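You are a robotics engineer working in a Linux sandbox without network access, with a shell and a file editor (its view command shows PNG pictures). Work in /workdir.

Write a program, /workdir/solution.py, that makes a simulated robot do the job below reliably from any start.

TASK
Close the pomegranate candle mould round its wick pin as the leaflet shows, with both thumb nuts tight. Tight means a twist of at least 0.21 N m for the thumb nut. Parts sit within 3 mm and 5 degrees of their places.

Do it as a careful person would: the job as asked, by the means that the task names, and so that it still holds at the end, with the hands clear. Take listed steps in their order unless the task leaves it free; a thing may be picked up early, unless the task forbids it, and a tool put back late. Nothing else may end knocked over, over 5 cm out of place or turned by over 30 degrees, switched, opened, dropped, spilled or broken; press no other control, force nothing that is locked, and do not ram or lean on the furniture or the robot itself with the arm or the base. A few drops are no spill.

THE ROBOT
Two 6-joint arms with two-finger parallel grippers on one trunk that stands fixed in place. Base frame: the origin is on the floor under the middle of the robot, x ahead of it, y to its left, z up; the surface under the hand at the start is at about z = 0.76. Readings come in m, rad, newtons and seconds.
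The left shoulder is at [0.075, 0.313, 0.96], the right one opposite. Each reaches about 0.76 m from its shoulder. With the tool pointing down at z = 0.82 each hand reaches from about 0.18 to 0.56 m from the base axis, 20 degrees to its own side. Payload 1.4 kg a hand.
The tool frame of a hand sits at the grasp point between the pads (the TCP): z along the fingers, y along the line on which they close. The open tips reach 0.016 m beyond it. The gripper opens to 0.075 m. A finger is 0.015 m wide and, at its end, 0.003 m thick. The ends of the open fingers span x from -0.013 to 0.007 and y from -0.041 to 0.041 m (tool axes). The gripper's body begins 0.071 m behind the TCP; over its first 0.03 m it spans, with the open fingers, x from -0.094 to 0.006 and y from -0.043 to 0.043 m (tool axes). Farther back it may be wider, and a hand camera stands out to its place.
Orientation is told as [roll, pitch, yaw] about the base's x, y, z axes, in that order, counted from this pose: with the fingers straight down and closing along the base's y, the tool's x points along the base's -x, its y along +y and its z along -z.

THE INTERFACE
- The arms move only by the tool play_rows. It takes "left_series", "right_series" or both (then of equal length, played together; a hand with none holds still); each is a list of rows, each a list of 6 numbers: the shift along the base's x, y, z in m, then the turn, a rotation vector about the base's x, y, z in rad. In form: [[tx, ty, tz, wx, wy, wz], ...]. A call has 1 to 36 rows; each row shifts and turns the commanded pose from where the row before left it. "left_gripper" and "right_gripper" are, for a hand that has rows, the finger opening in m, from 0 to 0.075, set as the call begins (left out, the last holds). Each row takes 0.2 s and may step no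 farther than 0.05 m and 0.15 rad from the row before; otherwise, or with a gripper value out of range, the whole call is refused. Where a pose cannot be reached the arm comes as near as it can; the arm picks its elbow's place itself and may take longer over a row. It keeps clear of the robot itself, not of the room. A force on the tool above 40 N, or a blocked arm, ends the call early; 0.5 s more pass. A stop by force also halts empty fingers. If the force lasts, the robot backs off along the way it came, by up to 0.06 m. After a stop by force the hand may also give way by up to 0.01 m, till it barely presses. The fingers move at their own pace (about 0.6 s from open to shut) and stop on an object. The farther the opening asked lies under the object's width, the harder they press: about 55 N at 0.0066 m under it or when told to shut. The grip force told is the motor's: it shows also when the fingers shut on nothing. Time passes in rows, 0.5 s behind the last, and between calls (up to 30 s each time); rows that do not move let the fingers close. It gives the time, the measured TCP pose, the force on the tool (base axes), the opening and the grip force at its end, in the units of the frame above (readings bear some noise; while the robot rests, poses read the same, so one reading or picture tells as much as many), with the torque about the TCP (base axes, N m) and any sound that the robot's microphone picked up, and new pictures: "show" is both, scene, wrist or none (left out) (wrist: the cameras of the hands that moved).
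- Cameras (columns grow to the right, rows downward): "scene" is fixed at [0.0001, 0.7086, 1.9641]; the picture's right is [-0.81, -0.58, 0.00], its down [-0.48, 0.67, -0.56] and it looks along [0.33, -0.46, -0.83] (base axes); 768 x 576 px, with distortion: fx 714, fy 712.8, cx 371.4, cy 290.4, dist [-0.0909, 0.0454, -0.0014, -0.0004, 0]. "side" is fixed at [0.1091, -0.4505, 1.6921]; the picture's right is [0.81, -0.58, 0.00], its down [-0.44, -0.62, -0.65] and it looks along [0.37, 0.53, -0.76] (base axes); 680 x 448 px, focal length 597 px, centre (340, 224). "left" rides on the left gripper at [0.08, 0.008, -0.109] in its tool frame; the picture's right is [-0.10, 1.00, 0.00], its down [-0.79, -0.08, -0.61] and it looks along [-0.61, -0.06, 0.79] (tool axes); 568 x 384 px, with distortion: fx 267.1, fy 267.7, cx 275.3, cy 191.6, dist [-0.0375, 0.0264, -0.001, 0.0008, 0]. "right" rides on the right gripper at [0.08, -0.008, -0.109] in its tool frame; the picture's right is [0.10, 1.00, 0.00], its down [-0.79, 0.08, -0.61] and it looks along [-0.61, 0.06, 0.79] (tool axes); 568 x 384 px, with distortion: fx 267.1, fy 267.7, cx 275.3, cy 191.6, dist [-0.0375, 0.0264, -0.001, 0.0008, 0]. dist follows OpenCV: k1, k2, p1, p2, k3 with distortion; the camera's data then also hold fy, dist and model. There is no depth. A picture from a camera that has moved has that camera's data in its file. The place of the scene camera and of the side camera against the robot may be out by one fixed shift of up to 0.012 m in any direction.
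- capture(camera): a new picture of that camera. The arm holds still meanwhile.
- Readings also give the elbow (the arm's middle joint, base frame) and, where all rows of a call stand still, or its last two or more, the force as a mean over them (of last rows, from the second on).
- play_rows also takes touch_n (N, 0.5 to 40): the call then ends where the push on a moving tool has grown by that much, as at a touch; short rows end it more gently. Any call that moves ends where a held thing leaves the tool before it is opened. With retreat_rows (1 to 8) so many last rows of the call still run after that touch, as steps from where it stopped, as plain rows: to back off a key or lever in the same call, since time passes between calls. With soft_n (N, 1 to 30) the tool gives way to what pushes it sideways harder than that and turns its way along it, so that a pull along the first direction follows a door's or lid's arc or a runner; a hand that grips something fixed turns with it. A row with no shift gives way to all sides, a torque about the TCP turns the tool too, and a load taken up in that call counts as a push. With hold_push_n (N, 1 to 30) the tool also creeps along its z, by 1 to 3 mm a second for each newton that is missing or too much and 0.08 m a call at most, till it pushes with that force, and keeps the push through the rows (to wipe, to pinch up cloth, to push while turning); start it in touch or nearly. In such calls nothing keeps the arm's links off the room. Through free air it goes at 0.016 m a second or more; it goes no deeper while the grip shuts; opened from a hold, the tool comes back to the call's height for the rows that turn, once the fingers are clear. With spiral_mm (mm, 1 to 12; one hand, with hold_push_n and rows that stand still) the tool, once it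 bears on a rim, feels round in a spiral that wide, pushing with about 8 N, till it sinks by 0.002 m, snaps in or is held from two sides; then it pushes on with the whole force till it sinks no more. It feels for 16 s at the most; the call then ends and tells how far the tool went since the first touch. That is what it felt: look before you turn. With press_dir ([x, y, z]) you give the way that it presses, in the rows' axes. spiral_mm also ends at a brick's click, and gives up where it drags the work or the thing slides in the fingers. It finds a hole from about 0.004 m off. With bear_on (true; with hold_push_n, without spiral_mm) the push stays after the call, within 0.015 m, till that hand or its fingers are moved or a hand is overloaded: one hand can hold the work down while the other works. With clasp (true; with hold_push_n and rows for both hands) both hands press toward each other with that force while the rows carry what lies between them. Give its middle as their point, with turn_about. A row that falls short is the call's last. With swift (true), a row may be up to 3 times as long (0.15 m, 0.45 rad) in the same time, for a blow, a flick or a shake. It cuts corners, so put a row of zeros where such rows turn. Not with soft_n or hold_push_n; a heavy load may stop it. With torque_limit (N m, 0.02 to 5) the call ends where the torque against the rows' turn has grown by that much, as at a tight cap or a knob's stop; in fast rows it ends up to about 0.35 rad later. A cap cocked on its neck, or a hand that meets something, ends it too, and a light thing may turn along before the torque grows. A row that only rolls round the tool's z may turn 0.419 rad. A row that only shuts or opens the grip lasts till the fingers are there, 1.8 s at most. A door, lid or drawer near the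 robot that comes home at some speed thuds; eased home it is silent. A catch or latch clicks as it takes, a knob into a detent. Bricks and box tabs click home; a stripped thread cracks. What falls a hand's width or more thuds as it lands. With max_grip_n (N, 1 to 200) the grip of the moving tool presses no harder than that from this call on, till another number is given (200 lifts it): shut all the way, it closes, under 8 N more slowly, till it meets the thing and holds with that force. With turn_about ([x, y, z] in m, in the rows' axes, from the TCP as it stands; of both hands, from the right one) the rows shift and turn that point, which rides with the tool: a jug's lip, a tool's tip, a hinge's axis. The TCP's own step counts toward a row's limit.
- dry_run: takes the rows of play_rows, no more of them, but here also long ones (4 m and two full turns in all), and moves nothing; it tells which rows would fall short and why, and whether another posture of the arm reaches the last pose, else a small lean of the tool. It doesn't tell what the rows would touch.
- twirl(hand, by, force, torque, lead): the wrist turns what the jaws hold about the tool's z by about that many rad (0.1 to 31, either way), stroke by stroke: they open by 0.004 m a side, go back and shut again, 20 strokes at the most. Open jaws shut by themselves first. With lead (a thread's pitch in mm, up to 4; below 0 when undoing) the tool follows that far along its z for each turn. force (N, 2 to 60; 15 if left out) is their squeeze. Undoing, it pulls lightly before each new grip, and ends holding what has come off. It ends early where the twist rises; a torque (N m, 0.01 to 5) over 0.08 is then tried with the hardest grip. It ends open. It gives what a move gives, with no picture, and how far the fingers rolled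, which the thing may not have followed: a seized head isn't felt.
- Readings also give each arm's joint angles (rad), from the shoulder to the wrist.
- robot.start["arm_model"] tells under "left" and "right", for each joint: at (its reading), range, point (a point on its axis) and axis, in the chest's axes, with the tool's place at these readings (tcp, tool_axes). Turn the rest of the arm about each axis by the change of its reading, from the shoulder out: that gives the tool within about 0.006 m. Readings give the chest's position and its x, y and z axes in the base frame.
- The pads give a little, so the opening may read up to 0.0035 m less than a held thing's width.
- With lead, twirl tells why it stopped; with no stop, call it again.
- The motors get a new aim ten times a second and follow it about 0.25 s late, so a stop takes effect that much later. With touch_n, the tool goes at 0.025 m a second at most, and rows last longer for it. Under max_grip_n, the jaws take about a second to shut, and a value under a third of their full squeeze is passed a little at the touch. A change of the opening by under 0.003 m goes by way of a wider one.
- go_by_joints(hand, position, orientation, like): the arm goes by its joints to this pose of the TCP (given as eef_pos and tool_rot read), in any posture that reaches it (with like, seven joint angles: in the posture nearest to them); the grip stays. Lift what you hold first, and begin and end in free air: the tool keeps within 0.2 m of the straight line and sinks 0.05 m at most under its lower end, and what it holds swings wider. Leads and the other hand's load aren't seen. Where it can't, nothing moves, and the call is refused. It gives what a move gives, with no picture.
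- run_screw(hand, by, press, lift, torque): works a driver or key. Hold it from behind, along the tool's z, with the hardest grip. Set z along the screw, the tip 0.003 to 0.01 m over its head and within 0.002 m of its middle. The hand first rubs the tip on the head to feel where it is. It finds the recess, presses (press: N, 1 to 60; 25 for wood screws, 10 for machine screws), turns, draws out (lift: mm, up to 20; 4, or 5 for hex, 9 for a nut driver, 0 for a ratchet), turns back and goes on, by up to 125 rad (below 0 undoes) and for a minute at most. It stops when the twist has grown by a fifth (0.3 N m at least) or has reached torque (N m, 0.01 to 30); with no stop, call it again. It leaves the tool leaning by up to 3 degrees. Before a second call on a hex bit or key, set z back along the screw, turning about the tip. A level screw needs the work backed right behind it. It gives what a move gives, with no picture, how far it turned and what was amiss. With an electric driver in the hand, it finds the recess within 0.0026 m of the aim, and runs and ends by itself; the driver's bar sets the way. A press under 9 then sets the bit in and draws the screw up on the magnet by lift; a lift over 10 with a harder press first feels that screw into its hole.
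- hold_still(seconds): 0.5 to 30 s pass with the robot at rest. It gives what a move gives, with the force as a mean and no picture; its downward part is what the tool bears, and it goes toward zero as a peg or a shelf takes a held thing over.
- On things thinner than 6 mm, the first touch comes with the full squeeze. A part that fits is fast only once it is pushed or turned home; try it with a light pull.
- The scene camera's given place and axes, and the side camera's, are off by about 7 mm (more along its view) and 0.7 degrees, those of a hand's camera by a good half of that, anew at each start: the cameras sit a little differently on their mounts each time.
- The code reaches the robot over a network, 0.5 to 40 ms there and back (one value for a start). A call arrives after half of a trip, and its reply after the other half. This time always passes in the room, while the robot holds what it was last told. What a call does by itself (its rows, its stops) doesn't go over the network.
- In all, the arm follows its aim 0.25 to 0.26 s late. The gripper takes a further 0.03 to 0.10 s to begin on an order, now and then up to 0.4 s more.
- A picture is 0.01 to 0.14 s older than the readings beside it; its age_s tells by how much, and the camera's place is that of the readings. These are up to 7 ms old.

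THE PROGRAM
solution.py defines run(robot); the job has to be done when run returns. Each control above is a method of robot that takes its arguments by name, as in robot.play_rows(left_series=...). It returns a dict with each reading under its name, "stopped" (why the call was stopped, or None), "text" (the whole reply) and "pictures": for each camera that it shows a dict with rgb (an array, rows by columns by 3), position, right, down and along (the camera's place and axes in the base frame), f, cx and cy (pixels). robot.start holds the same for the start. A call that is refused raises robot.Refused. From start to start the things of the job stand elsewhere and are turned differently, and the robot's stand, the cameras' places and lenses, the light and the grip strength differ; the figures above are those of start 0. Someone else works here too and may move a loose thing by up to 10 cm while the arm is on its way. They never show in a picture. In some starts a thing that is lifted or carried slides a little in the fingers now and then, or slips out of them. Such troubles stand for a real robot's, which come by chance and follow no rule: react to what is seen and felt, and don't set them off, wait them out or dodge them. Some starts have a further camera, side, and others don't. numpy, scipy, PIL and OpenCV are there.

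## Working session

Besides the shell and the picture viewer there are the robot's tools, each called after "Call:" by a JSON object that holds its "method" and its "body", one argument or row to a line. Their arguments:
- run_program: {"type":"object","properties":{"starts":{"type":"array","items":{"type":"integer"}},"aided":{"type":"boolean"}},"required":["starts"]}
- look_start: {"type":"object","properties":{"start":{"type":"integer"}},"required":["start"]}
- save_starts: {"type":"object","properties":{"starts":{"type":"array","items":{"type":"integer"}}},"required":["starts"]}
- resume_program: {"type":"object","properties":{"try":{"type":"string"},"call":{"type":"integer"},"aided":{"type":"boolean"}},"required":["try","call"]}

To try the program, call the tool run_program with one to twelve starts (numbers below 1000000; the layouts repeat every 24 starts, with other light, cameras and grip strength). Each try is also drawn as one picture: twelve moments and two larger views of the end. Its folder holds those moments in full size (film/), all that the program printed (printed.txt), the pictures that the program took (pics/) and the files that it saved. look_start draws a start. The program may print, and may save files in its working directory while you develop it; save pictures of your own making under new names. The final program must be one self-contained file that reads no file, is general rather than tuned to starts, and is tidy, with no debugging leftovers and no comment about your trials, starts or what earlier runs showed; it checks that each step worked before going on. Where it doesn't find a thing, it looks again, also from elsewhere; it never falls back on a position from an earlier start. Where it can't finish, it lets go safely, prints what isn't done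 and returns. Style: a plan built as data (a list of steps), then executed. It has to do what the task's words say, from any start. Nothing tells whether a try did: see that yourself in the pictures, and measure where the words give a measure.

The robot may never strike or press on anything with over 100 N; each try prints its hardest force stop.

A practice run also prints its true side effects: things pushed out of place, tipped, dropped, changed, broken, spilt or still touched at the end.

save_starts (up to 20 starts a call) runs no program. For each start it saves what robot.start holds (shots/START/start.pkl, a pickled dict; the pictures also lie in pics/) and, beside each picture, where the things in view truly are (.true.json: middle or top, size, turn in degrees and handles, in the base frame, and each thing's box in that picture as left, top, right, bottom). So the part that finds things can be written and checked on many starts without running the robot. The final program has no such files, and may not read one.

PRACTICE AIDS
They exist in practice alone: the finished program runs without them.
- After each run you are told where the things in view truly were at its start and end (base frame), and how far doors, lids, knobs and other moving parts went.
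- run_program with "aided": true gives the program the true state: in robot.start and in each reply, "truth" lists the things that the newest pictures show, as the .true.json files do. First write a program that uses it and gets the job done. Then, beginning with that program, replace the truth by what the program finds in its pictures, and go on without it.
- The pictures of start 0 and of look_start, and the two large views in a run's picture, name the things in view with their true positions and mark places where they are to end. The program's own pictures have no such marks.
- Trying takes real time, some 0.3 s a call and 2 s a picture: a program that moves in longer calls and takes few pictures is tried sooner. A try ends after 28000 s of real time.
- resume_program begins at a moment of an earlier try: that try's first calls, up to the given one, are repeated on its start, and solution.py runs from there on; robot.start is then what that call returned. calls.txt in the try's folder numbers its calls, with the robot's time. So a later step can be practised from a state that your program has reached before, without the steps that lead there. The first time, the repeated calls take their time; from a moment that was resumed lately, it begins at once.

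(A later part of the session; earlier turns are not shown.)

```bash
cd /workdir; ls; wc -l src/*; cat build.sh mk.sh; cat src/00_head.py src/10_geometry.py src/20_shapes.py
```

```text
a1.py
build.sh
c6.pkl
c6.py
c7.py
c8.py
c9.py
cal.py
cal2.py
cal3.py
cal4.py
cal5.py
col.py
d1.py
d2.py
d3.py
data.py
dev.py
devfoot.py
e1.py
e2.py
ed.py
ex1.py
ex_base.py
f1.py
f2.py
fing.py
fing2.py
fits.pkl
g1.py
g2.py
geo.py
kin.py
lib.py
mk.sh
mo.py
mont.py
off.py
p1.py
p2.py
p3.py
p4.py
p5.py
p6.py
p7.py
p8.pkl
p8.py
p8r.pkl
p9.py
pics
q1.py
q2.py
runs
shots
solution.py
src
src_old
src_v1
src_v2
src_v4
src_v5
start0
t1.py
t2.py
t3.py
t4.py
tab.py
v
x1.py
x2.py
x3.py
x4.py
x5.py
x6.py
x7.py
xb.py
xdrop.py
   22 src/00_head.py
   89 src/10_geometry.py
  175 src/20_shapes.py
  225 src/30_vision.py
  225 src/40_arm.py
   88 src/50_belief.py
  328 src/60_scene.py
  250 src/70_handling.py
  224 src/80_job.py
 1626 total
#!/bin/bash
cd /workdir; cat src/[0-9]*.py > lib.py
#!/bin/bash
cd /workdir; sh build.sh; cat lib.py devfoot.py $1 > solution.py; python3 -c "import ast;ast.parse(open('solution.py').read())"
"""Close the pomegranate candle mould round its wick pin and tighten both thumb nuts.

The hands' cameras find each part by laying a model of its edges on their pictures. The same
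pictures correct what the soft joints report. Every grasp is chosen so that the part can be set
down as it has to be, if need be by way of a rest on the table.
"""
from collections import Counter, namedtuple
from dataclasses import dataclass, replace
from itertools import product

import cv2
import numpy as np
from numpy.linalg import inv, norm
from scipy.linalg import block_diag
from scipy.spatial.transform import Rotation

MM, DEG = 1e-3, np.pi / 180
TABLE = 0.76


class Setback(Exception):
    """A step did not work out."""


# ---------------------------------------------------------------- geometry
# A pose is a 4 x 4 matrix; a step is a shift and a rotation vector.

def rot(vector):
    return cv2.Rodrigues(np.asarray(vector, float))[0]


def rotvec(matrix):
    return Rotation.from_matrix(matrix.reshape(-1, 3, 3)).as_rotvec().reshape(matrix.shape[:-1])


def pose(matrix, point=(0, 0, 0)):
    result = np.eye(4)
    result[:3, :3], result[:3, 3] = matrix, point
    return result


def shift(x=0.0, y=0.0, z=0.0):
    return pose(np.eye(3), (x, y, z))


def turn(x=0.0, y=0.0, z=0.0):
    return pose(rot((x, y, z)))


def spins(count):
    return np.array([turn(z=2 * np.pi * i / count) for i in range(count)])


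def apply(T, points):
    return np.asarray(points, float) @ T[:3, :3].T + T[:3, 3]


def nudged(T, step):
    """T after a step in its own axes."""
    return T @ pose(rot(step[3:]), step[:3])


def step_between(A, B):
    """The step from A to B in the axes of A."""
    D = inv(A) @ B
    return np.r_[D[:3, 3], rotvec(D[:3, :3])]


def gap_between(A, B):
    """The step from A to B in the base's axes, as a row takes it."""
    return np.concatenate([B[..., :3, 3] - A[..., :3, 3], rotvec(B[..., :3, :3] @ A[..., :3, :3].swapaxes(-1, -2))], -1)


def cross_matrix(vector):
    return np.cross(np.eye(3), vector)


def adjoint(T):
    """Turns a step of the pose T into the step of the frame that T is given in."""
    R = T[:3, :3]
    return np.block([[R, cross_matrix(T[:3, 3]) @ R], [0 * R, R]])


def unit(vector):
    return np.asarray(vector, float) / (norm(vector, axis=-1, keepdims=True) + 1e-12)


def heading(vector):
    return np.arctan2(vector[..., 1], vector[..., 0])


def tilt(T):
    return np.arccos(np.clip(T[2, 2], -1, 1))


def upright(T):
    return shift(*T[:3, 3]) @ turn(z=heading(T[:3, 0]))


def hand_pose(point, yaw, pitch):
    """Fingers down at the point and leaning ahead by the pitch; the camera is behind them, seen along the yaw."""
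    return shift(*point) @ turn(z=yaw) @ turn(y=np.pi - pitch)


def spread(millimetres, degrees):
    """How well a pose is known along and about its three axes."""
    return np.r_[np.ones(3) * millimetres * MM, np.ones(3) * degrees * DEG]


def stiffness(millimetres, degrees):
    return np.diag(spread(millimetres, degrees) ** -2.0)


# ---------------------------------------------------------------- the parts' shapes
# A part's frame has its origin in the middle of its underside and z upward. Its sizes are in mm.
# An edge is a row of points with their directions; which edges show depends on where the eye is.

PLATE_TOP, STUD_TOP, STUD_X = 14.0, 85.0, 46.2
LOWER_TOP, UPPER_TOP, CAVITY_FLOOR = 34.0, 30.0, 12.0
NUT_TOP, HOLDER_TOP, PIN_LENGTH = 18.0, 22.0, 85.0


def line(a, b, count):
    a, b = np.array(a, float), np.array(b, float)
    return np.c_[a + np.linspace(0, 1, count)[:, None] * (b - a), np.tile(unit(b - a), (count, 1))]


def ring(x, z, radius, count, facing=None, least=0.0):
    """A level circle, or only the part of it whose outside faces the given way."""
    angle = np.arange(count) * 2 * np.pi / count
    out = np.c_[np.cos(angle), np.sin(angle), 0 * angle]
    edge = np.c_[(x, 0, z) + radius * out, -out[:, 1], out[:, 0], out[:, 2]]
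    return edge if facing is None else edge[out[:, :2] @ unit(facing[:2]) > least]


def rim(length, width, z, corner, count, eye=None):
    """A level rectangle without its corners, or only the sides that the eye looks at."""
    edges = [np.zeros((0, 6))]
    for sx, sy in ((1, 0), (-1, 0), (0, 1), (0, -1)):
        middle = np.array([sx * length, sy * width, z])
        half = np.array([sy * (length - corner), sx * (width - corner), 0])
        if eye is None or (eye - middle) @ (sx, sy, 0) > 0.2 * abs(eye[2] - z):
            edges.append(line(middle - half, middle + half, int(count * norm(half) / length) + 2))
    return np.vstack(edges)


def flanks(x, radius, low, high, eye, count):
    """The two outlines of an upright rod."""
    side = radius * unit([-eye[1], eye[0] - x])
    return np.vstack([line((x + s[0], s[1], low), (x + s[0], s[1], high), count) for s in (side, -side)])


def drum(radius, low, high, eye, count):
    """The whole outline of an upright cylinder."""
    top, bottom = ring(0, high, radius, count), ring(0, low, radius, count)
    facing = top[:, :2] @ eye[:2] > radius ** 2
    sides = flanks(0, radius, low + 2, high - 2, eye, int(4.5 * norm(unit(eye)[:2])))
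    return np.vstack([top[facing != (eye[2] > high)], bottom[facing != (eye[2] < low)], sides])


def plate_edges(eye):
    edges = [rim(80, 49.8, PLATE_TOP, 4, 26)]
    for x in (STUD_X, -STUD_X):
        to_eye = eye - (x, 0, 0)
        edges += [flanks(x, 3.9, PLATE_TOP + 2, STUD_TOP - 3, eye, 19), ring(x, STUD_TOP - 1, 3.4, 12, -to_eye, 0.3),
                  ring(x, PLATE_TOP, 3.9, 12, to_eye, 0.3)]
    return edges


def half_edges(eye, top, middle):
    return [rim(61.1, 29, top, 6, 26), rim(61.1, 29, 0.8, 6, 14, eye), ring(STUD_X, top, 4.65, 20),
            ring(-STUD_X, top, 4.65, 20), ring(0, top, middle, int(middle + 24))]


def in_sight(edge, radius, low, high, eye):
    """The points of the edge that an upright cylinder doesn't hide."""
    probes = edge[:, :3] + np.arange(2, 30, 2)[:, None, None] * unit(eye - edge[:, :3])
    return edge[~((norm(probes[..., :2], axis=2) < radius) & (probes[..., 2] > low) & (probes[..., 2] < high)).any(0)]


def nut_edges(eye):
    head, boss = [drum(14, 8.9, NUT_TOP - 1, eye, 40)], [drum(9, 0, 8.9, eye, 24)]
    if unit(eye - (0, 0, NUT_TOP))[2] > 0.15:
        head.append(ring(0, NUT_TOP, 4.25, 16))
    if unit(eye)[2] < -0.15:
        head.append(ring(0, 8.9, 13.3, 40, eye, 0.2))
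        boss += [ring(0, 0, 8.7, 24, eye, 0.2), ring(0, 0, 4.25, 16)]
    return [in_sight(np.vstack(head), 9.5, 0, 8.9, eye), in_sight(np.vstack(boss), 15, 8.9, NUT_TOP, eye)]


def holder_edges(eye):
    return [rim(16, 16, HOLDER_TOP, 2, 10), rim(16, 16, 0, 2, 8, eye), ring(0, HOLDER_TOP, 2.8, 12, eye, -0.6)]


def pin_edges(eye):
    return [flanks(0, 1.45, 2, PIN_LENGTH - 2, eye, 28), ring(0, 0.3, 1.2, 24, eye, 0.8), ring(0, PIN_LENGTH - 0.3, 1.2, 24, -eye, 0.8)]


def box(length, width, top, x=0.0):
    return np.array([(x - length, -width, 0), (x + length, width, top)]) * MM


def corners(length, width, top):
    return np.array([(x, y, z) for x in (length, -length) for y in (width, -width) for z in (0, top)]) * MM


def grasps(places, leans, reach, yaws=(0,)):
    """The hand's poses in a part's frame: the point so far beyond the TCP lies at one of the places."""
    return np.array([hand_pose(np.array(place) * MM, yaw, lean * DEG) @ shift(z=-reach * MM)
                     for place in places for yaw in yaws for lean in leans])


@dataclass(eq=False)
class Shape:
    name: str
    edges: object
    hull: object = None  # corners of a convex body round it
    boxes: tuple = ()  # the room that it takes up
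    drops: object = ()  # wax drops on it
    colour: str = ""
    lies: tuple = ((0, 360),)  # ways to lie on a table: its tilt, and after what turn it looks the same again
    tips: tuple = ()  # likewise, ways to be let go so that it tips over into one of those
    twins: object = None  # turns that map it on itself
    grasps: object = None
    width: float = 0.0
    screens: tuple = ()  # what stands round it: poses in its frame, each with a box

    def middle(self, T):
        return apply(T, self.hull.mean(0))

    def rests(self, lie, every):
        """Poses in which it lies that way on the level z = 0, its middle over the origin, every so many degrees."""
        lean, period = lie
        points = apply(turn(y=lean * DEG), self.hull)
        resting = shift(-points[:, 0].mean(), 0, -points[:, 2].min()) @ turn(y=lean * DEG)
        return np.array([turn(z=yaw * DEG) @ resting for yaw in range(0, max(period, 1), every)])


def half_grasps(top):
    return grasps([(x, 0, top - depth) for x, depth in ((0, 11), (-14, 11), (14, 11), (0, 4), (-20, 4), (20, 4))], LEANS, 0, (0, np.pi))


LEANS = range(-30, 50, 5)
PLATE = Shape("clamp plate", plate_edges, corners(80, 50, PLATE_TOP),
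              (box(80, 50, PLATE_TOP), box(4, 4, STUD_TOP, STUD_X), box(4, 4, STUD_TOP, -STUD_X)),
              np.array([(-20.3, -38.9, PLATE_TOP), (-11.3, -41.8, PLATE_TOP), (68.4, 20.5, PLATE_TOP)]) * MM)
LOWER = Shape("lower mould half", lambda eye: half_edges(eye, LOWER_TOP, 23), corners(61, 29, LOWER_TOP), (box(61, 29, LOWER_TOP),),
              colour="pink", lies=((0, 180),), twins=spins(2), width=58 * MM, grasps=half_grasps(LOWER_TOP))
UPPER = Shape("upper mould half", lambda eye: half_edges(eye, UPPER_TOP, 12.2), corners(61, 29, UPPER_TOP), (box(61, 29, UPPER_TOP),),
              np.array([(18.2, -11.8, UPPER_TOP), (22.1, -18.9, UPPER_TOP), (-17.1, 14.3, UPPER_TOP)]) * MM,
              colour="pink", twins=spins(1), width=58 * MM, grasps=half_grasps(UPPER_TOP + 1))
NUT = Shape("thumb nut", nut_edges, np.vstack([ring(0, z, r, 12)[:, :3] for z, r in ((0, 9), (9, 14), (NUT_TOP, 14))]) * MM,
            (box(12.5, 12.5, NUT_TOP),), colour="yellow", lies=((0, 0), (62, 360), (90, 360), (180, 0)), tips=((25, 360), (110, 360)),
            twins=spins(36), width=28 * MM,
            grasps=np.vstack([grasps([(0, 0, 13)], range(-95, 100, 5), 9.5), grasps([(0, 0, 8.5)], range(100, 265, 5), 9.5)]))
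HOLDER = Shape("pin holder", holder_edges, corners(16, 16, HOLDER_TOP), (box(16, 16, HOLDER_TOP),), colour="yellow", lies=((0, 90),))
PIN = Shape("wick pin", pin_edges, corners(1.1, 1.1, PIN_LENGTH), (box(1.5, 1.5, PIN_LENGTH),), lies=((90, 180),),
            twins=np.vstack([spins(36), spins(36) @ shift(z=PIN_LENGTH * MM) @ turn(x=np.pi)]), width=3 * MM,
            grasps=np.vstack([grasps([(0, 0, 55)], range(5, 50, 5), 0)]
                             + [grasps([(0, 0, 70)], (lean - 90, lean + 90), 15 + 7 * np.tan(abs(lean) * DEG)) for lean in LEANS]))

# The hand, in the tool's frame. A finger's y counts from its pad.
FINGER = np.array([(7, 2, 16), (7, 25, -54), (7, 0, 16), (7, 0, -75), (-6, 2, 16), (-60, 20, -46), (-6, 0, 16), (-60, 0, -46),
                   (7, 25, -75), (-80, 0, -75), (-80, 22, -75)]) * MM
FINGER_EDGES = (((7, 24.6, -55.6), (6, 7.7, -12), 0.3, 12), ((6, 7.7, -12), (7.8, 1.1, 16), 0.1, 10),
                ((-56.2, 2.3, -42.8), (-5.4, -0.4, 15.6), 0.3, 14), ((-5.4, -0.4, 15.6), (7.8, 1.1, 16), 0.2, 5))
PALM = np.array([(x, y, z) for x in (9, -94) for y in (46, -46) for z in (-66, -100)]) * MM
CAMERA_AT, CAMERA_SIZE = np.array([80, 0, -109]) * MM, 40 * MM


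def both_fingers(points, opening):
    return [(np.asarray(points) + (0, opening / 2, 0)) * (1, side, 1) for side in (1, -1)]


def finger_shape(opening):
    edges = [line(a + first * (b - a), a + 0.9 * (b - a), count)
             for *ends, first, count in FINGER_EDGES for a, b in both_fingers(ends, opening / MM)]
    return Shape("fingers", lambda eye: edges)


def hand_body(opening):
    """Points all over the underside of the hand, and how far each should keep from things."""
    fingers = [np.linspace(finger[i], finger[i + 1], 14) for finger in both_fingers(FINGER, opening) for i in (0, 2, 4, 6)]
    palm = np.linspace(np.linspace(PALM[0], PALM[2], 9), np.linspace(PALM[4], PALM[6], 9), 9)
    fingers, palm = np.vstack(fingers), np.vstack(palm)
    return np.vstack([fingers, palm, CAMERA_AT]), np.r_[np.zeros(len(fingers)), np.full(len(palm), 5 * MM), CAMERA_SIZE]
```

```bash
cd /workdir; cat src/30_vision.py
```

```text
# ---------------------------------------------------------------- seeing

Fit = namedtuple("Fit", "pose info match seen")  # pose in the camera, its information, share of edges found, share in view
NO_FIT = Fit(np.eye(4), np.zeros((6, 6)), 0.0, 0.0)
GOOD_MATCH, SURE_MATCH, PIN_SHOWS = 0.42, 0.6, 0.32
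SWELL = 0.15 * MM  # how much wider or narrower than its shape a part may look


def unscreened(shape, points, eye):
    """Which of the shape's points the things round it leave in sight of the eye."""
    clear = np.ones(len(points), bool)
    for T, ends in shape.screens:
        start = apply(inv(T), eye)
        near, far = np.sort((ends[:, None] - start) / (apply(inv(T), points) - start + 1e-9), 0)
        clear &= near.max(1) > np.minimum(far.min(1), 0.98)
    return clear


def ridge_between(left, middle, right):
    """From 0 to 1: how clearly the middle colours differ from those to both sides in the same way."""
    contrast = np.sqrt(np.maximum(((middle - left) * (middle - right)).sum(-1), 0))
    return contrast / (contrast + 15)


class View:
    """One picture, with what is needed to lay shapes on it."""

    def __init__(self, picture):
        self.rgb = picture["rgb"]
        self.size = np.array(self.rgb.shape[1::-1])
        self.focal = np.array([picture["f"], picture.get("fy", picture["f"])])
        self.centre = np.array([picture["cx"], picture["cy"]])
        self.dist = np.array(picture.get("dist", np.zeros(5)), float)
        axes = np.array([picture[name] for name in ("right", "down", "along")]).T
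        self.camera = pose(Rotation.from_matrix(axes).as_matrix(), picture["position"])
        self.hidden, self.known = np.zeros((2, *self.rgb.shape[:2]), bool)
        smooth = cv2.GaussianBlur(self.rgb.astype(np.float32), (0, 0), 0.7)
        self.smooth = smooth = smooth * 130 / max(np.median(smooth[self.size[1] // 2:]), 30)
        gx, gy = self.slopes = [cv2.Scharr(smooth, -1, dx, 1 - dx) / 32 for dx in (1, 0)]
        grain = np.dstack([(gx * gx - gy * gy).sum(2), 2 * (gx * gy).sum(2)]) / ((gx * gx + gy * gy).sum(2, keepdims=True) + 50)
        self.grains = {0: grain}
        red, green, blue = np.log(smooth + 12).transpose(2, 0, 1)
        pink, yellow = (tint - np.median(tint) for tint in (red + blue - 2 * green, (red + green) / 2 - blue))
        self.colours = {"pink": pink > 0.16, "yellow": (yellow - pink > 0.25) & (yellow > 0.12)}
        self.drops = self.find_drops(red - green, pink)

    @staticmethod
    def find_drops(redness, pink):
        """Middles of the small spots that are redder than all round them."""
        lift = cv2.morphologyEx(redness, cv2.MORPH_TOPHAT, cv2.getStructuringElement(cv2.MORPH_ELLIPSE, (21, 21)))
        peak = cv2.dilate(lift, np.ones((7, 7), np.uint8))
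        count, labels, stats, _ = cv2.connectedComponentsWithStats(np.uint8((lift > 0.6 * peak) & (lift > 0.16) & (pink > 0.12)))
        rows, columns = np.nonzero(labels)
        label, weight = labels[rows, columns], (lift - 0.55 * peak)[rows, columns]
        sums = [np.bincount(label, weight * value, count) for value in (columns, rows, 1)]
        small = (stats[:, 2:4].max(1) < 20) & (sums[2] > 0)
        return np.c_[sums[0], sums[1]][small] / sums[2][small, None]

    def project(self, points):
        x, y = np.moveaxis(np.clip(points[..., :2] / np.maximum(points[..., 2:], 0.01), -3, 3), -1, 0)
        k1, k2, p1, p2, k3 = self.dist
        r = np.minimum(x * x + y * y, 2)
        gain = 1 + r * (k1 + r * (k2 + r * k3))
        bent = np.stack([x * gain + 2 * p1 * x * y + p2 * (r + 2 * x * x), y * gain + p1 * (r + 2 * y * y) + 2 * p2 * x * y], -1)
        return bent * self.focal + self.centre

    def ray(self, pixel):
        point = np.r_[(pixel - self.centre) / self.focal, 1]
        for _ in range(4):
            point[:2] += (pixel - self.project(point)) / self.focal
        return unit(point)

    def on_level(self, pixel, height):
        """The place in the room at this height that the pixel shows."""
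        way = self.camera[:3, :3] @ self.ray(pixel)
        return self.camera[:3, 3] + way * (height - self.camera[2, 3]) / min(way[2], -0.05)

    def outline(self, hulls, margin):
        """A mask of convex bodies that are given in the camera's frame."""
        mask = np.zeros(self.hidden.shape, np.uint8)
        for hull in hulls:
            cv2.fillConvexPoly(mask, cv2.convexHull(np.round(self.project(hull)).astype(np.int32)), 1)
        return cv2.dilate(mask, np.ones((2 * margin + 1,) * 2, np.uint8)) > 0

    def at(self, image, pixels):
        columns, rows = np.moveaxis(np.clip(np.round(pixels).astype(int), 0, self.size - 1), -1, 0)
        return image[rows, columns]

    def free(self, pixels):
        return ((pixels > 2) & (pixels < self.size - 3)).all(-1) & ~self.at(self.hidden, pixels)

    def shown(self, shape, T, points):
        seen = apply(T, points)
        return self.free(self.project(seen)) & (seen[:, 2] > 0.03) & unscreened(shape, points, inv(T)[:3, 3])

    def motion(self, T, points):
        """How the points' pixels move with a small step of the pose T, and as the shape swells round its z."""
        x, y, z = apply(T, points).T
        lens = np.zeros((len(points), 2, 3))
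        lens[:, 0, 0], lens[:, 1, 1], lens[:, 0, 2], lens[:, 1, 2] = 1 / z, 1 / z, -x / z ** 2, -y / z ** 2
        lens = lens * self.focal[:, None] @ T[:3, :3]
        return np.concatenate([lens, np.cross(points[:, None], lens), lens[..., :2] @ points[:, :2, None]], 2)

    def lay(self, shape, T):
        """The shape's edge points at the pose T, their pixels and the edges' normals in the picture."""
        edges = np.vstack(shape.edges(inv(T)[:3, 3] / MM))
        points = edges[:, :3] * MM
        pixels = self.project(apply(T, points))
        along = unit(self.project(apply(T, points + edges[:, 3:] * 1e-4)) - pixels)
        return points, pixels, np.c_[-along[:, 1], along[:, 0]]

    def edges_near(self, pixels, normals, reach):
        """Along each normal: where the picture has edges that run the right way, and how clear they are."""
        steps = np.arange(-reach - 0.5, reach + 0.6, 0.5)
        probes = np.float32(pixels[:, None] + steps[:, None] * normals[:, None])
        gx, gy = (cv2.remap(slope, probes, None, cv2.INTER_CUBIC, borderMode=cv2.BORDER_REPLICATE) for slope in self.slopes)
        nx, ny = normals.T[:, :, None, None]
        across, along = norm(gx * nx + gy * ny, axis=2), norm(gy * nx - gx * ny, axis=2)
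        before, here, after = across[:, :-2], across[:, 1:-1], across[:, 2:]
        fine = np.clip(0.5 * (before - after) / (before - 2 * here + after - 1e-6), -0.5, 0.5)
        clear = np.maximum(here ** 2 - 2 * along[:, 1:-1] ** 2, 0) / (here ** 2 + 25) * ((here > before) & (here >= after))
        return steps[1:-1] + 0.5 * fine, clear * (1 + np.minimum(here, 40) / 40) / 2

    def fit(self, shape, guess, prior, reach):
        """The pose near the guess at which the shape's edges and wax drops lie best on the picture."""
        T, drops = guess, np.reshape(shape.drops, (-1, 3))
        for width in (reach, max(reach / 2, 2), 2):
            points, pixels, normals = self.lay(shape, T)
            shown, spots = self.shown(shape, T, points), drops[self.shown(shape, T, drops)]
            if shown.sum() < 10:
                return NO_FIT
            places, clear = self.edges_near(pixels[shown], normals[shown], width)
            slope = np.einsum("ni,nij->nj", normals[shown], self.motion(T, points[shown]))
            gaps, spot_slope = self.drops - self.project(apply(T, spots))[:, None], self.motion(T, spots)
            step, drift = np.zeros(7), np.r_[step_between(guess, T), 0]
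            held = block_diag(prior, (norm(points[:, :2], axis=1).max() / SWELL) ** 2)
            for blur in np.geomspace(width / 2, max(width / 6, 0.5), 6):
                like = clear * np.exp(-0.5 * ((places - (slope @ step)[:, None]) / blur) ** 2)
                share = like / (like.sum(1, keepdims=True) + 0.15)
                spot_like = np.exp(-0.25 * ((gaps - (spot_slope @ step)[:, None]) ** 2).sum(2) / blur ** 2)
                spot_share = 10 * spot_like / (spot_like.sum(1, keepdims=True) + 0.1)
                info = slope.T * share.sum(1) @ slope + np.einsum("n,nij,nik->jk", spot_share.sum(1), spot_slope, spot_slope)
                pull = slope.T @ (share * places).sum(1) + np.einsum("nm,nmi,nij->j", spot_share, gaps, spot_slope)
                noise = (2 * blur) ** 2
                step = np.linalg.solve(info / noise + held, pull / noise - held @ drift)
            T = nudged(T, step[:6])
        info = info[:6, :6] - np.outer(info[6, :6], info[6, :6]) / (info[6, 6] + held[6, 6])
        match = (share.sum() + spot_share.sum()) / (shown.sum() + 10 * len(spots))
        return Fit(T, info, match, shown.sum() / max(unscreened(shape, points, inv(T)[:3, 3]).sum(), 10))

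    def patches(self, colour, size):
        """Places on the table where there is a patch of this colour and about this area."""
        mask = cv2.morphologyEx(np.uint8(self.colours[colour] & ~self.hidden & ~self.known), cv2.MORPH_OPEN, np.ones((3, 3), np.uint8))
        _, _, stats, middles = cv2.connectedComponentsWithStats(mask)
        places = [self.on_level(pixel, TABLE + 18 * MM) for pixel in middles[1:]]
        return [place for place, area in zip(places, stats[1:, 4])
                if 0.15 < area * (self.distance(place) / self.focal[0]) ** 2 / size < 5]

    def lying_pins(self, place):
        """Level poses round the place where a line of the pin's length is lighter than its sides or of another hue; the clearest first."""
        reach, length = 120, int(PIN_LENGTH)
        size, found = 2 * reach + 1, []
        grid = np.c_[np.mgrid[:size, :size].reshape(2, -1).T - reach, np.zeros(size ** 2)] * MM
        pixels = np.float32(self.project(apply(inv(self.camera), place + grid))).reshape(size, size, 2)
        tints = np.log(cv2.remap(self.smooth, pixels, None, cv2.INTER_LINEAR) + 12)
        light = tints.mean(2, keepdims=True)
        from_above = np.dstack([light, 4 * (tints - light)]), np.float32(self.free(pixels))
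        for angle in np.arange(0, 180, 2.0):
            turning = cv2.getRotationMatrix2D((reach, reach), -angle, 1)
            image, shown = (cv2.blur(cv2.warpAffine(layer, turning, (size, size)), (1, 5)) for layer in from_above)
            left, right = np.roll(image, 4, 1), np.roll(image, -4, 1)
            change = np.maximum(image - (left + right) / 2, (0, -9, -9, -9))
            contrast = np.maximum(norm(change, axis=2) - norm(left - right, axis=2) / 2, 0)
            rod = np.where(cv2.erode(shown, np.ones((1, 9))) > 0.9, cv2.dilate(contrast / (contrast + 0.08), np.ones((1, 2))), 0.15)
            rod = cv2.blur(rod, (1, length // 4))
            body = np.array([np.roll(rod, round(length * part / 8), 0) for part in (-3, -1, 1, 3)])
            ends = np.array([np.roll(cv2.dilate(rod, np.ones((1, 9))), round(length * part / 8), 0) for part in (-5.4, 5.4)])
            score = (body.mean(0) + body.min(0)) / 2 - (ends.mean(0) + ends.max(0)) / 2
            x, y = np.subtract(np.unravel_index(score.argmax(), score.shape), reach) * MM
            found.append((score.max(), shift(*place) @ turn(z=angle * DEG) @ shift(x - length / 2 * MM, y) @ turn(y=np.pi / 2)))
        return [T for score, T in sorted(found, key=lambda item: -item[0]) if score > PIN_SHOWS]

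    def standing_pin(self, T, leans):
        """For each lean of a pin that stands at the pose T: how much its upper half differs from both sides of it."""
        heights = np.arange(44, PIN_LENGTH - 1) * MM
        axes = np.c_[leans, np.ones(len(leans))][:, None] * (heights[:, None] - 5 * MM) + (0, 0, 5 * MM)
        aside = unit(np.cross((0, 0, 1), inv(T)[:3, 3])) * MM
        pixels = [np.float32(self.project(apply(T, axes + step * aside))) for step in (-2.6, -0.7, 0.7, 2.6)]
        left, *inner, right = (cv2.remap(self.smooth, row, None, cv2.INTER_CUBIC) for row in pixels)
        return (ridge_between(left, np.mean(inner, 0), right) * self.free(pixels[1])).mean(1)

    def distance(self, place):
        return norm(place - self.camera[:3, 3])

    def slide(self, shape, T):
        """The pose T, slid over the picture to where the grain suits its edges best, and a score for that."""
        points, pixels, normals = (values[::2] for values in self.lay(shape, T))
        stride = int(np.clip(np.ptp(pixels, axis=0).max() / 60, 0, 3)) + 1
        if stride not in self.grains:
            self.grains[stride] = cv2.GaussianBlur(self.grains[0], (0, 0), 0.5 + 0.6 * stride)
        slides = np.mgrid[-12:13, -12:13].reshape(2, -1).T * stride
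        probes, (nx, ny) = pixels + slides[:, None], normals.T
        suits = (self.at(self.grains[stride], probes) * np.c_[nx * nx - ny * ny, 2 * nx * ny]).sum(2)
        scores = (suits * self.free(probes) * unscreened(shape, points, inv(T)[:3, 3])).mean(1) * stride ** 0.5
        middle = shape.middle(T)
        way = self.ray(self.project(middle) + slides[scores.argmax()])
        return scores.max(), shift(*way * middle[2] / way[2] - middle) @ T

    def search(self, shape, guesses, tries=8):
        """The best fit that the most promising of many rough poses in the room lead to."""
        ranked = sorted((self.slide(shape, inv(self.camera) @ T) for T in guesses), key=lambda item: -item[0])
        fits = [self.fit(shape, T, stiffness(10, 5), 7) for _, T in ranked[:tries]]
        ways = spins(2 if len(shape.drops) else 1)
        fits = [self.fit(shape, fit.pose @ way, stiffness(10, 5), 2) for fit in fits if fit.match for way in ways]
        return max([fit for fit in fits if fit.seen > 0.4 and self.coloured(shape, fit.pose) > 0.55] + [NO_FIT], key=lambda fit: fit.match)

    def coloured(self, shape, T):
        """How much more of the shape's picture has its colour than of the band round it."""
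        if not shape.colour:
            return 1.0
        inside, near, far = (self.outline([apply(T, shape.hull)], margin) & ~self.hidden for margin in (0, 2, 7))
        band, colour = far & ~near & ~self.known, self.colours[shape.colour]
        return (colour & inside).sum() / (inside.sum() + 1) - (colour & band).sum() / (band.sum() + 1)
```

```bash
cd /workdir; cat src/40_arm.py src/50_belief.py
```

```text
# ---------------------------------------------------------------- the arms

JOINTS = [0, 1, 3, 4, 5, 6]
OPEN = 0.075
CLEAR = TABLE + 0.115  # nothing among the parts stands as high as this
STILL = np.zeros(6)
MARGINS = np.array([0.05, 0.05, 0.52] + [0.05] * 9)  # what the joints should have left, downward and upward; a stretched elbow is unsteady
MOST_BEND = 2.35  # of the elbow; beyond it the hand meets the arm's own base
EASE_OUT = (0.45, 0.3, 0.17, 0.08)  # a move that ends slowly ends without overshoot
CRAMPED = 20.0  # the cost of a pose that leaves less
SAG = np.array([0, 2, 0.5, 7.5, 4, 0]) * DEG  # how far each joint gives, per metre of the hand's lever
WEIGHT_AT = (-0.03, 0, -0.11)
# What the readings don't tell: joint offsets, a shift of the arm, the hand's mount, and a rest that changes with the posture.
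WANDER = spread(0.7, 0.25)
ARM_SPREAD = np.r_[np.array([1.5, 1.5, 1.5, 3, 2]) * DEG, np.array([6, 6, 15]) * MM, spread(3, (0.5, 0.5, 2)), WANDER]


class Arm:
    """One arm: its kinematics, corrected by what its camera has shown, and its moves.

    The kinematics take any number of poses or of joint readings at once.
    """

    def __init__(self, robot, side):
        self.robot, self.side = robot, side
        model = robot.start["arm_model"][side]
        chest = pose(np.array(robot.start["chest axes"]).T, robot.start["chest position"])
        points = apply(chest, np.array(model["point"])[JOINTS])
        axes = unit(np.array(model["axis"])[JOINTS] @ chest[:3, :3].T)
        self.lines = np.stack([np.c_[axes, np.zeros(6)], np.c_[points, np.ones(6)]], -1)
        self.twists = [np.vstack([np.c_[cross_matrix(axis), np.cross(point, axis)], np.zeros(4)]) for axis, point in zip(axes, points)]
        self.shoulder = points[0]
        self.zero = np.array(model["at"])[JOINTS]
        self.limits = np.array(model["range"])[JOINTS].T + [[0.04, 0.04, 0.1, 0.04, 0.04, 0.04], [-0.04] * 6]
        self.limits[1, 2] = MOST_BEND
        self.home = chest @ pose(Rotation.from_matrix(np.array(model["tool_axes"]).T).as_matrix(), model["tcp"])
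        self.errors = np.zeros(len(ARM_SPREAD))
        self.load = self.in_hand = self.as_grasped = self.load_match = None
        self.steady, self.uses, self.droop = True, 0, 0.0
        self.read(robot.start)
        self.aim = self.seen_from = self.joints
        self.lens = inv(self.chain(self.joints)[0]) @ View(robot.start["pictures"][side]).camera

    def nudge(self, step):
        self.errors = self.errors + step

    def chain(self, joints):
        """The tool's pose as the robot reckons it, and how each joint moves it."""
        T, lines = np.broadcast_to(np.eye(4), joints.shape[:-1] + (4, 4)), []
        for angle, axis, twist in zip(np.moveaxis(joints - self.zero, -1, 0)[..., None, None], self.lines, self.twists):
            lines.append(T[..., :3, :] @ axis)
            T = T @ (np.eye(4) + np.sin(angle) * twist + (1 - np.cos(angle)) * (twist @ twist))
        T = T @ self.home
        axes, points = np.moveaxis(np.stack(lines, -3), -1, 0)
        return T, np.concatenate([np.cross(axes, T[..., None, :3, 3] - points), axes], -1)

    def fingers(self, joints=None, errors=None):
        """Where the fingers truly are at these readings."""
        joints = self.joints if joints is None else joints
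        errors = self.errors if errors is None else errors
        T, J = self.chain(joints)
        weight = T[..., :3, :3] @ WEIGHT_AT
        lever = J[..., 2] + J[..., 3] * weight[..., 1:2] - J[..., 4] * weight[..., :1]
        T = self.chain(joints + np.r_[errors[:5], 0] - SAG * lever)[0]
        return shift(*errors[5:8]) @ nudged(T, errors[8:14] + errors[14:])

    def bearing(self, point):
        return heading(np.asarray(point)[..., :2] - self.shoulder[:2])

    def converge(self, place, target, joints):
        for _ in range(14):
            gap = gap_between(place(joints), target)
            if np.abs(gap).max() < 2e-5:
                break
            J = self.chain(joints)[1]
            step = np.linalg.solve(J @ J.swapaxes(-1, -2) + 1e-5 * np.eye(6), J @ gap[..., None])[..., 0]
            joints = joints + step / np.maximum(2 * np.abs(step).max(-1, keepdims=True), 1)
            joints[..., 2] = np.maximum(joints[..., 2], 0.12)
        return joints, np.abs(gap).max(-1) < 1e-3

    def solve(self, target, near=None):
        """The readings at which the fingers truly have this pose, and each joint's room to its limits (below 0: out of reach)."""
        if near is None:
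            near = np.zeros(target.shape[:-2] + (6,)) + (self.zero[0], 0.7, 1.1, 1.2, np.pi / 2, 0)
            near[..., 0] += self.lines[0, 2, 0] * (self.bearing(target[..., :3, 3]) - self.bearing(self.home[:3, 3]))
            near[..., 5] = heading((inv(self.chain(near)[0]) @ target)[..., 0]) * np.sign(self.lines[5, :, 0] @ self.home[:, 2])
        joints, found = self.converge(self.fingers, target, near)
        return joints, np.where(found[..., None], np.concatenate([joints - self.limits[0], self.limits[1] - joints], -1), -1)

    def strain(self, target):
        """How awkward the pose is for the arm; infinite where it is out of reach."""
        room = self.solve(target)[1]
        cost = 0.7 * np.exp((MARGINS - np.maximum(room, 0)) / 0.12).sum(-1) + CRAMPED * (room < MARGINS).any(-1)
        return np.where(room.min(-1) > 0, cost, np.inf)

    def reach(self, target, near=None):
        joints, room = self.solve(target, near)
        if room.min() < -0.03:
            raise Setback(f"the {self.side} hand can't reach there")
        return joints

    def lacks(self, T):
        """How much higher than at this pose the hand and its load must be to pass over the parts."""
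        points, sizes = hand_body(self.opening)
        lowest = (apply(T, points)[:, 2] - sizes).min()
        if self.load:
            lowest = min(lowest, apply(T @ self.in_hand, self.load.shape.hull)[:, 2].min() - self.droop)
        return max(CLEAR - lowest, 0)

    def raised(self, T):
        return shift(z=self.lacks(T)) @ T

    def lifted(self, joints):
        """The readings that hold the hand over the parts: straight above as far as the joints allow, and the rest by the shoulder."""
        joints = np.clip(self.solve(self.raised(self.fingers(joints)), joints)[0], *self.limits)
        while self.lacks(self.fingers(joints)) > 2 * MM and joints[1] > self.limits[0, 1]:
            joints[1] -= 0.005
        return joints

    def read(self, reply):
        side, self.reply = self.side, reply
        self.reading = pose(Rotation.from_euler("xyz", reply[side + "_tool_rot"]).as_matrix(), reply[side + "_eef_pos"]) @ turn(y=np.pi)
        self.joints = self.converge(lambda q: self.chain(q)[0], self.reading, np.array(reply[side + "_joint angles"])[JOINTS])[0]
        self.opening = reply[side + "_grip_width"]

    def play(self, rows, opening=None, **options):
        """Plays the rows, and tells whether they all ran."""
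        if opening is not None:
            options[self.side + "_gripper"] = float(np.clip(opening, 0, OPEN))
        for first in range(0, len(rows), 36):
            options[self.side + "_series"] = np.array(rows[first:first + 36], float).tolist()
            try:
                self.read(self.robot.play_rows(**options))
            except self.robot.Refused as why:
                self.aim = self.joints
                raise Setback(f"a move was refused ({why})") from why
            stopped = self.reply["stopped"]
            if stopped:
                self.aim = self.joints
                self.read(self.robot.hold_still(seconds=0.5))
            if self.load and not self.holds(self.load.shape):
                thing, self.load = self.load, None
                thing.lose(self.fingers()[:3, 3])
                raise Setback(f"the {thing.name} slipped out of the fingers")
            if stopped:
                return False
        return True

    def holds(self, shape):
        return max(shape.width - 5 * MM, shape.width / 4) < self.opening < shape.width + max(3 * MM, shape.width / 6)

    def grip(self, opening):
        self.steady = False
        self.play([STILL] * 2, opening)

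    def settle(self):
        """Waits till the arm has stopped swinging."""
        for _ in range(4):
            if not self.steady:
                before = self.reading
                self.play([STILL])
                self.steady = (abs(gap_between(before, self.reading)) < spread(0.6, 0.25)).all()

    def felt(self, what):
        """The upright part of the force or the torque on the resting hand."""
        self.play([STILL] * 3)
        return self.reply[f"{self.side}_{what}"][2]

    def follow(self, path, pace=0.02, swing=0.1, trim=False, **options):
        """Through a list of joint readings, at no more than the pace (m) and the swing (rad) a row.

        With trim, which is for free air, the rows also make up for what the soft joints lag behind their aim.
        """
        if trim:
            self.settle()
        rows, before, self.steady = [], self.reading if trim else self.chain(self.aim)[0], False
        for joints in path:
            after = self.chain(joints)[0]
            gap = gap_between(before, after)
            count = int(max(norm(gap[:3]) / pace, norm(gap[3:]) / swing, abs(joints[2] - self.aim[2]) / (5 * pace))) + 1
            rows, before, self.aim = rows + [gap / count] * count, after, joints
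        return self.play(rows[:-1] + [share * rows[-1] for share in EASE_OUT], **options)

    def line(self, *targets, **options):
        """Straight from pose to pose."""
        path = [self.aim]
        for target in targets:
            path.append(self.reach(target, path[-1]))
        return self.follow(path[1:], **options)

    def lower(self, target, **options):
        """Down to the pose; tells whether the hand got there without coming to rest on something."""
        return self.line(target, **options) and self.fingers()[2, 3] < target[2, 3] + 6 * MM

    def rise(self, **options):
        self.follow([self.lifted(self.aim)], **options)

    def travel(self, target, **options):
        """Up, over the parts by the joints, and down to the pose."""
        goal = self.reach(target)
        first, last = self.lifted(self.aim), self.lifted(goal)
        way = np.linspace(first, last, int(np.abs(last - first).max() / 0.12) + 2)
        path = [self.lifted(joints) for joints in way] + [goal] if np.abs(goal - self.aim).max() > 0.02 else [goal]
        if not self.follow(path, 0.035, 0.14, **options):
            raise Setback(f"the {self.side} hand was stopped on its way")

    def look(self):
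        """A picture from this hand, with the hand itself marked as hiding what is behind it."""
        self.settle()
        view = View(self.robot.capture(camera=self.side)["pictures"][self.side])
        view.camera = self.fingers() @ self.lens
        view.hidden = view.outline([apply(inv(self.lens), hull) for hull in both_fingers(FINGER, self.opening) + [PALM]], 3)
        return view

    def find_fingers(self):
        """Measures where the camera sits against the fingers, and tells whether it could."""
        view, shape, prior = self.look(), finger_shape(self.opening), stiffness(5, 0.05)
        view.hidden[:] = False
        fits = [view.fit(shape, inv(self.lens) @ shift(*offset), prior, 12) for offset in product((-4 * MM, 0, 4 * MM), repeat=3)]
        fit = view.fit(shape, max(fits, key=lambda fit: fit.match).pose, prior, 3)
        if fit.match > SURE_MATCH:
            self.lens = inv(fit.pose)
        return fit.match > SURE_MATCH


# ---------------------------------------------------------------- what is known

FIT_NOISE = np.diag(spread(0.2, 0.15) ** 2)


class Thing:
    """A part. Its place is its pose on the base that it stands on, or in the room; None while it isn't found."""

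    def __init__(self, shape):
        self.shape, self.name = shape, shape.name
        self.base = self.place = self.last_at = None

    @property
    def pose(self):
        if self.base is None:
            return self.place
        return None if self.base.pose is None else self.base.pose @ self.place

    def nudge(self, step):
        if self.place is not None:
            self.place = nudged(self.place, step)

    def lose(self, point):
        self.base, self.place, self.last_at = None, None, point


class Belief:
    """A Kalman filter over the arms' hidden errors and the things' places."""

    def __init__(self):
        self.slots, self.cov = {}, np.zeros((0, 0))

    def reset(self, owner, doubt):
        if owner not in self.slots:
            self.slots[owner] = len(self.cov) + np.arange(len(doubt))
            self.cov = np.pad(self.cov, (0, len(doubt)))
        slot = self.slots[owner]
        self.cov[slot], self.cov[:, slot] = 0, 0
        self.loosen(owner, doubt)

    def loosen(self, owner, doubt):
        self.cov[self.slots[owner], self.slots[owner]] += np.square(doubt)

    def put(self, thing, place, doubt, base=None):
        thing.base, thing.place = base, place
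        self.reset(thing, doubt)

    def forget_posture(self, arm):
        """The part of an arm's error that goes with its posture fades as it moves on."""
        kept = np.exp(-norm(arm.joints - arm.seen_from))
        slot = self.slots[arm][-6:]
        self.cov[slot] *= kept
        self.cov[:, slot] *= kept
        self.cov[slot, slot] += (1 - kept ** 2) * WANDER ** 2
        arm.errors[-6:] *= kept
        arm.seen_from = arm.joints

    def expect(self, arm, thing):
        """The thing's pose in the hand's camera, how that changes with the state, and its covariance."""
        def in_camera(errors):
            return inv(arm.fingers(None, errors) @ arm.lens) @ thing.pose
        T, H = in_camera(arm.errors), np.zeros((6, len(self.cov)))
        H[:, self.slots[arm]] = np.array([step_between(T, in_camera(arm.errors + step)) / 1e-5 for step in 1e-5 * np.eye(len(arm.errors))]).T
        H[:, self.slots[thing]] = np.eye(6)
        if thing.base:
            H[:, self.slots[thing.base]] = adjoint(inv(thing.place))
        return T, H, H @ self.cov @ H.T

    def surprise(self, arm, thing, fit):
        """How many standard deviations the fit lies from what was expected."""
        T, _, cov = self.expect(arm, thing)
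        miss = step_between(fit.pose, T)
        return np.sqrt(abs(miss @ np.linalg.solve(np.eye(6) + fit.info @ (cov + FIT_NOISE), fit.info) @ miss))

    def correct(self, arm, thing, fit):
        info = np.linalg.solve(np.eye(6) + fit.info @ FIT_NOISE, fit.info)
        total = np.zeros(len(self.cov))
        for _ in range(3):
            T, H, cov = self.expect(arm, thing)
            gain = self.cov @ H.T @ np.linalg.solve(np.eye(6) + info @ cov, info)
            step = gain @ (H @ total - step_between(fit.pose, T)) - total
            total += step
            for owner, slot in self.slots.items():
                owner.nudge(step[slot])
        self.cov -= gain @ H @ self.cov
        self.cov = (self.cov + self.cov.T) / 2
```

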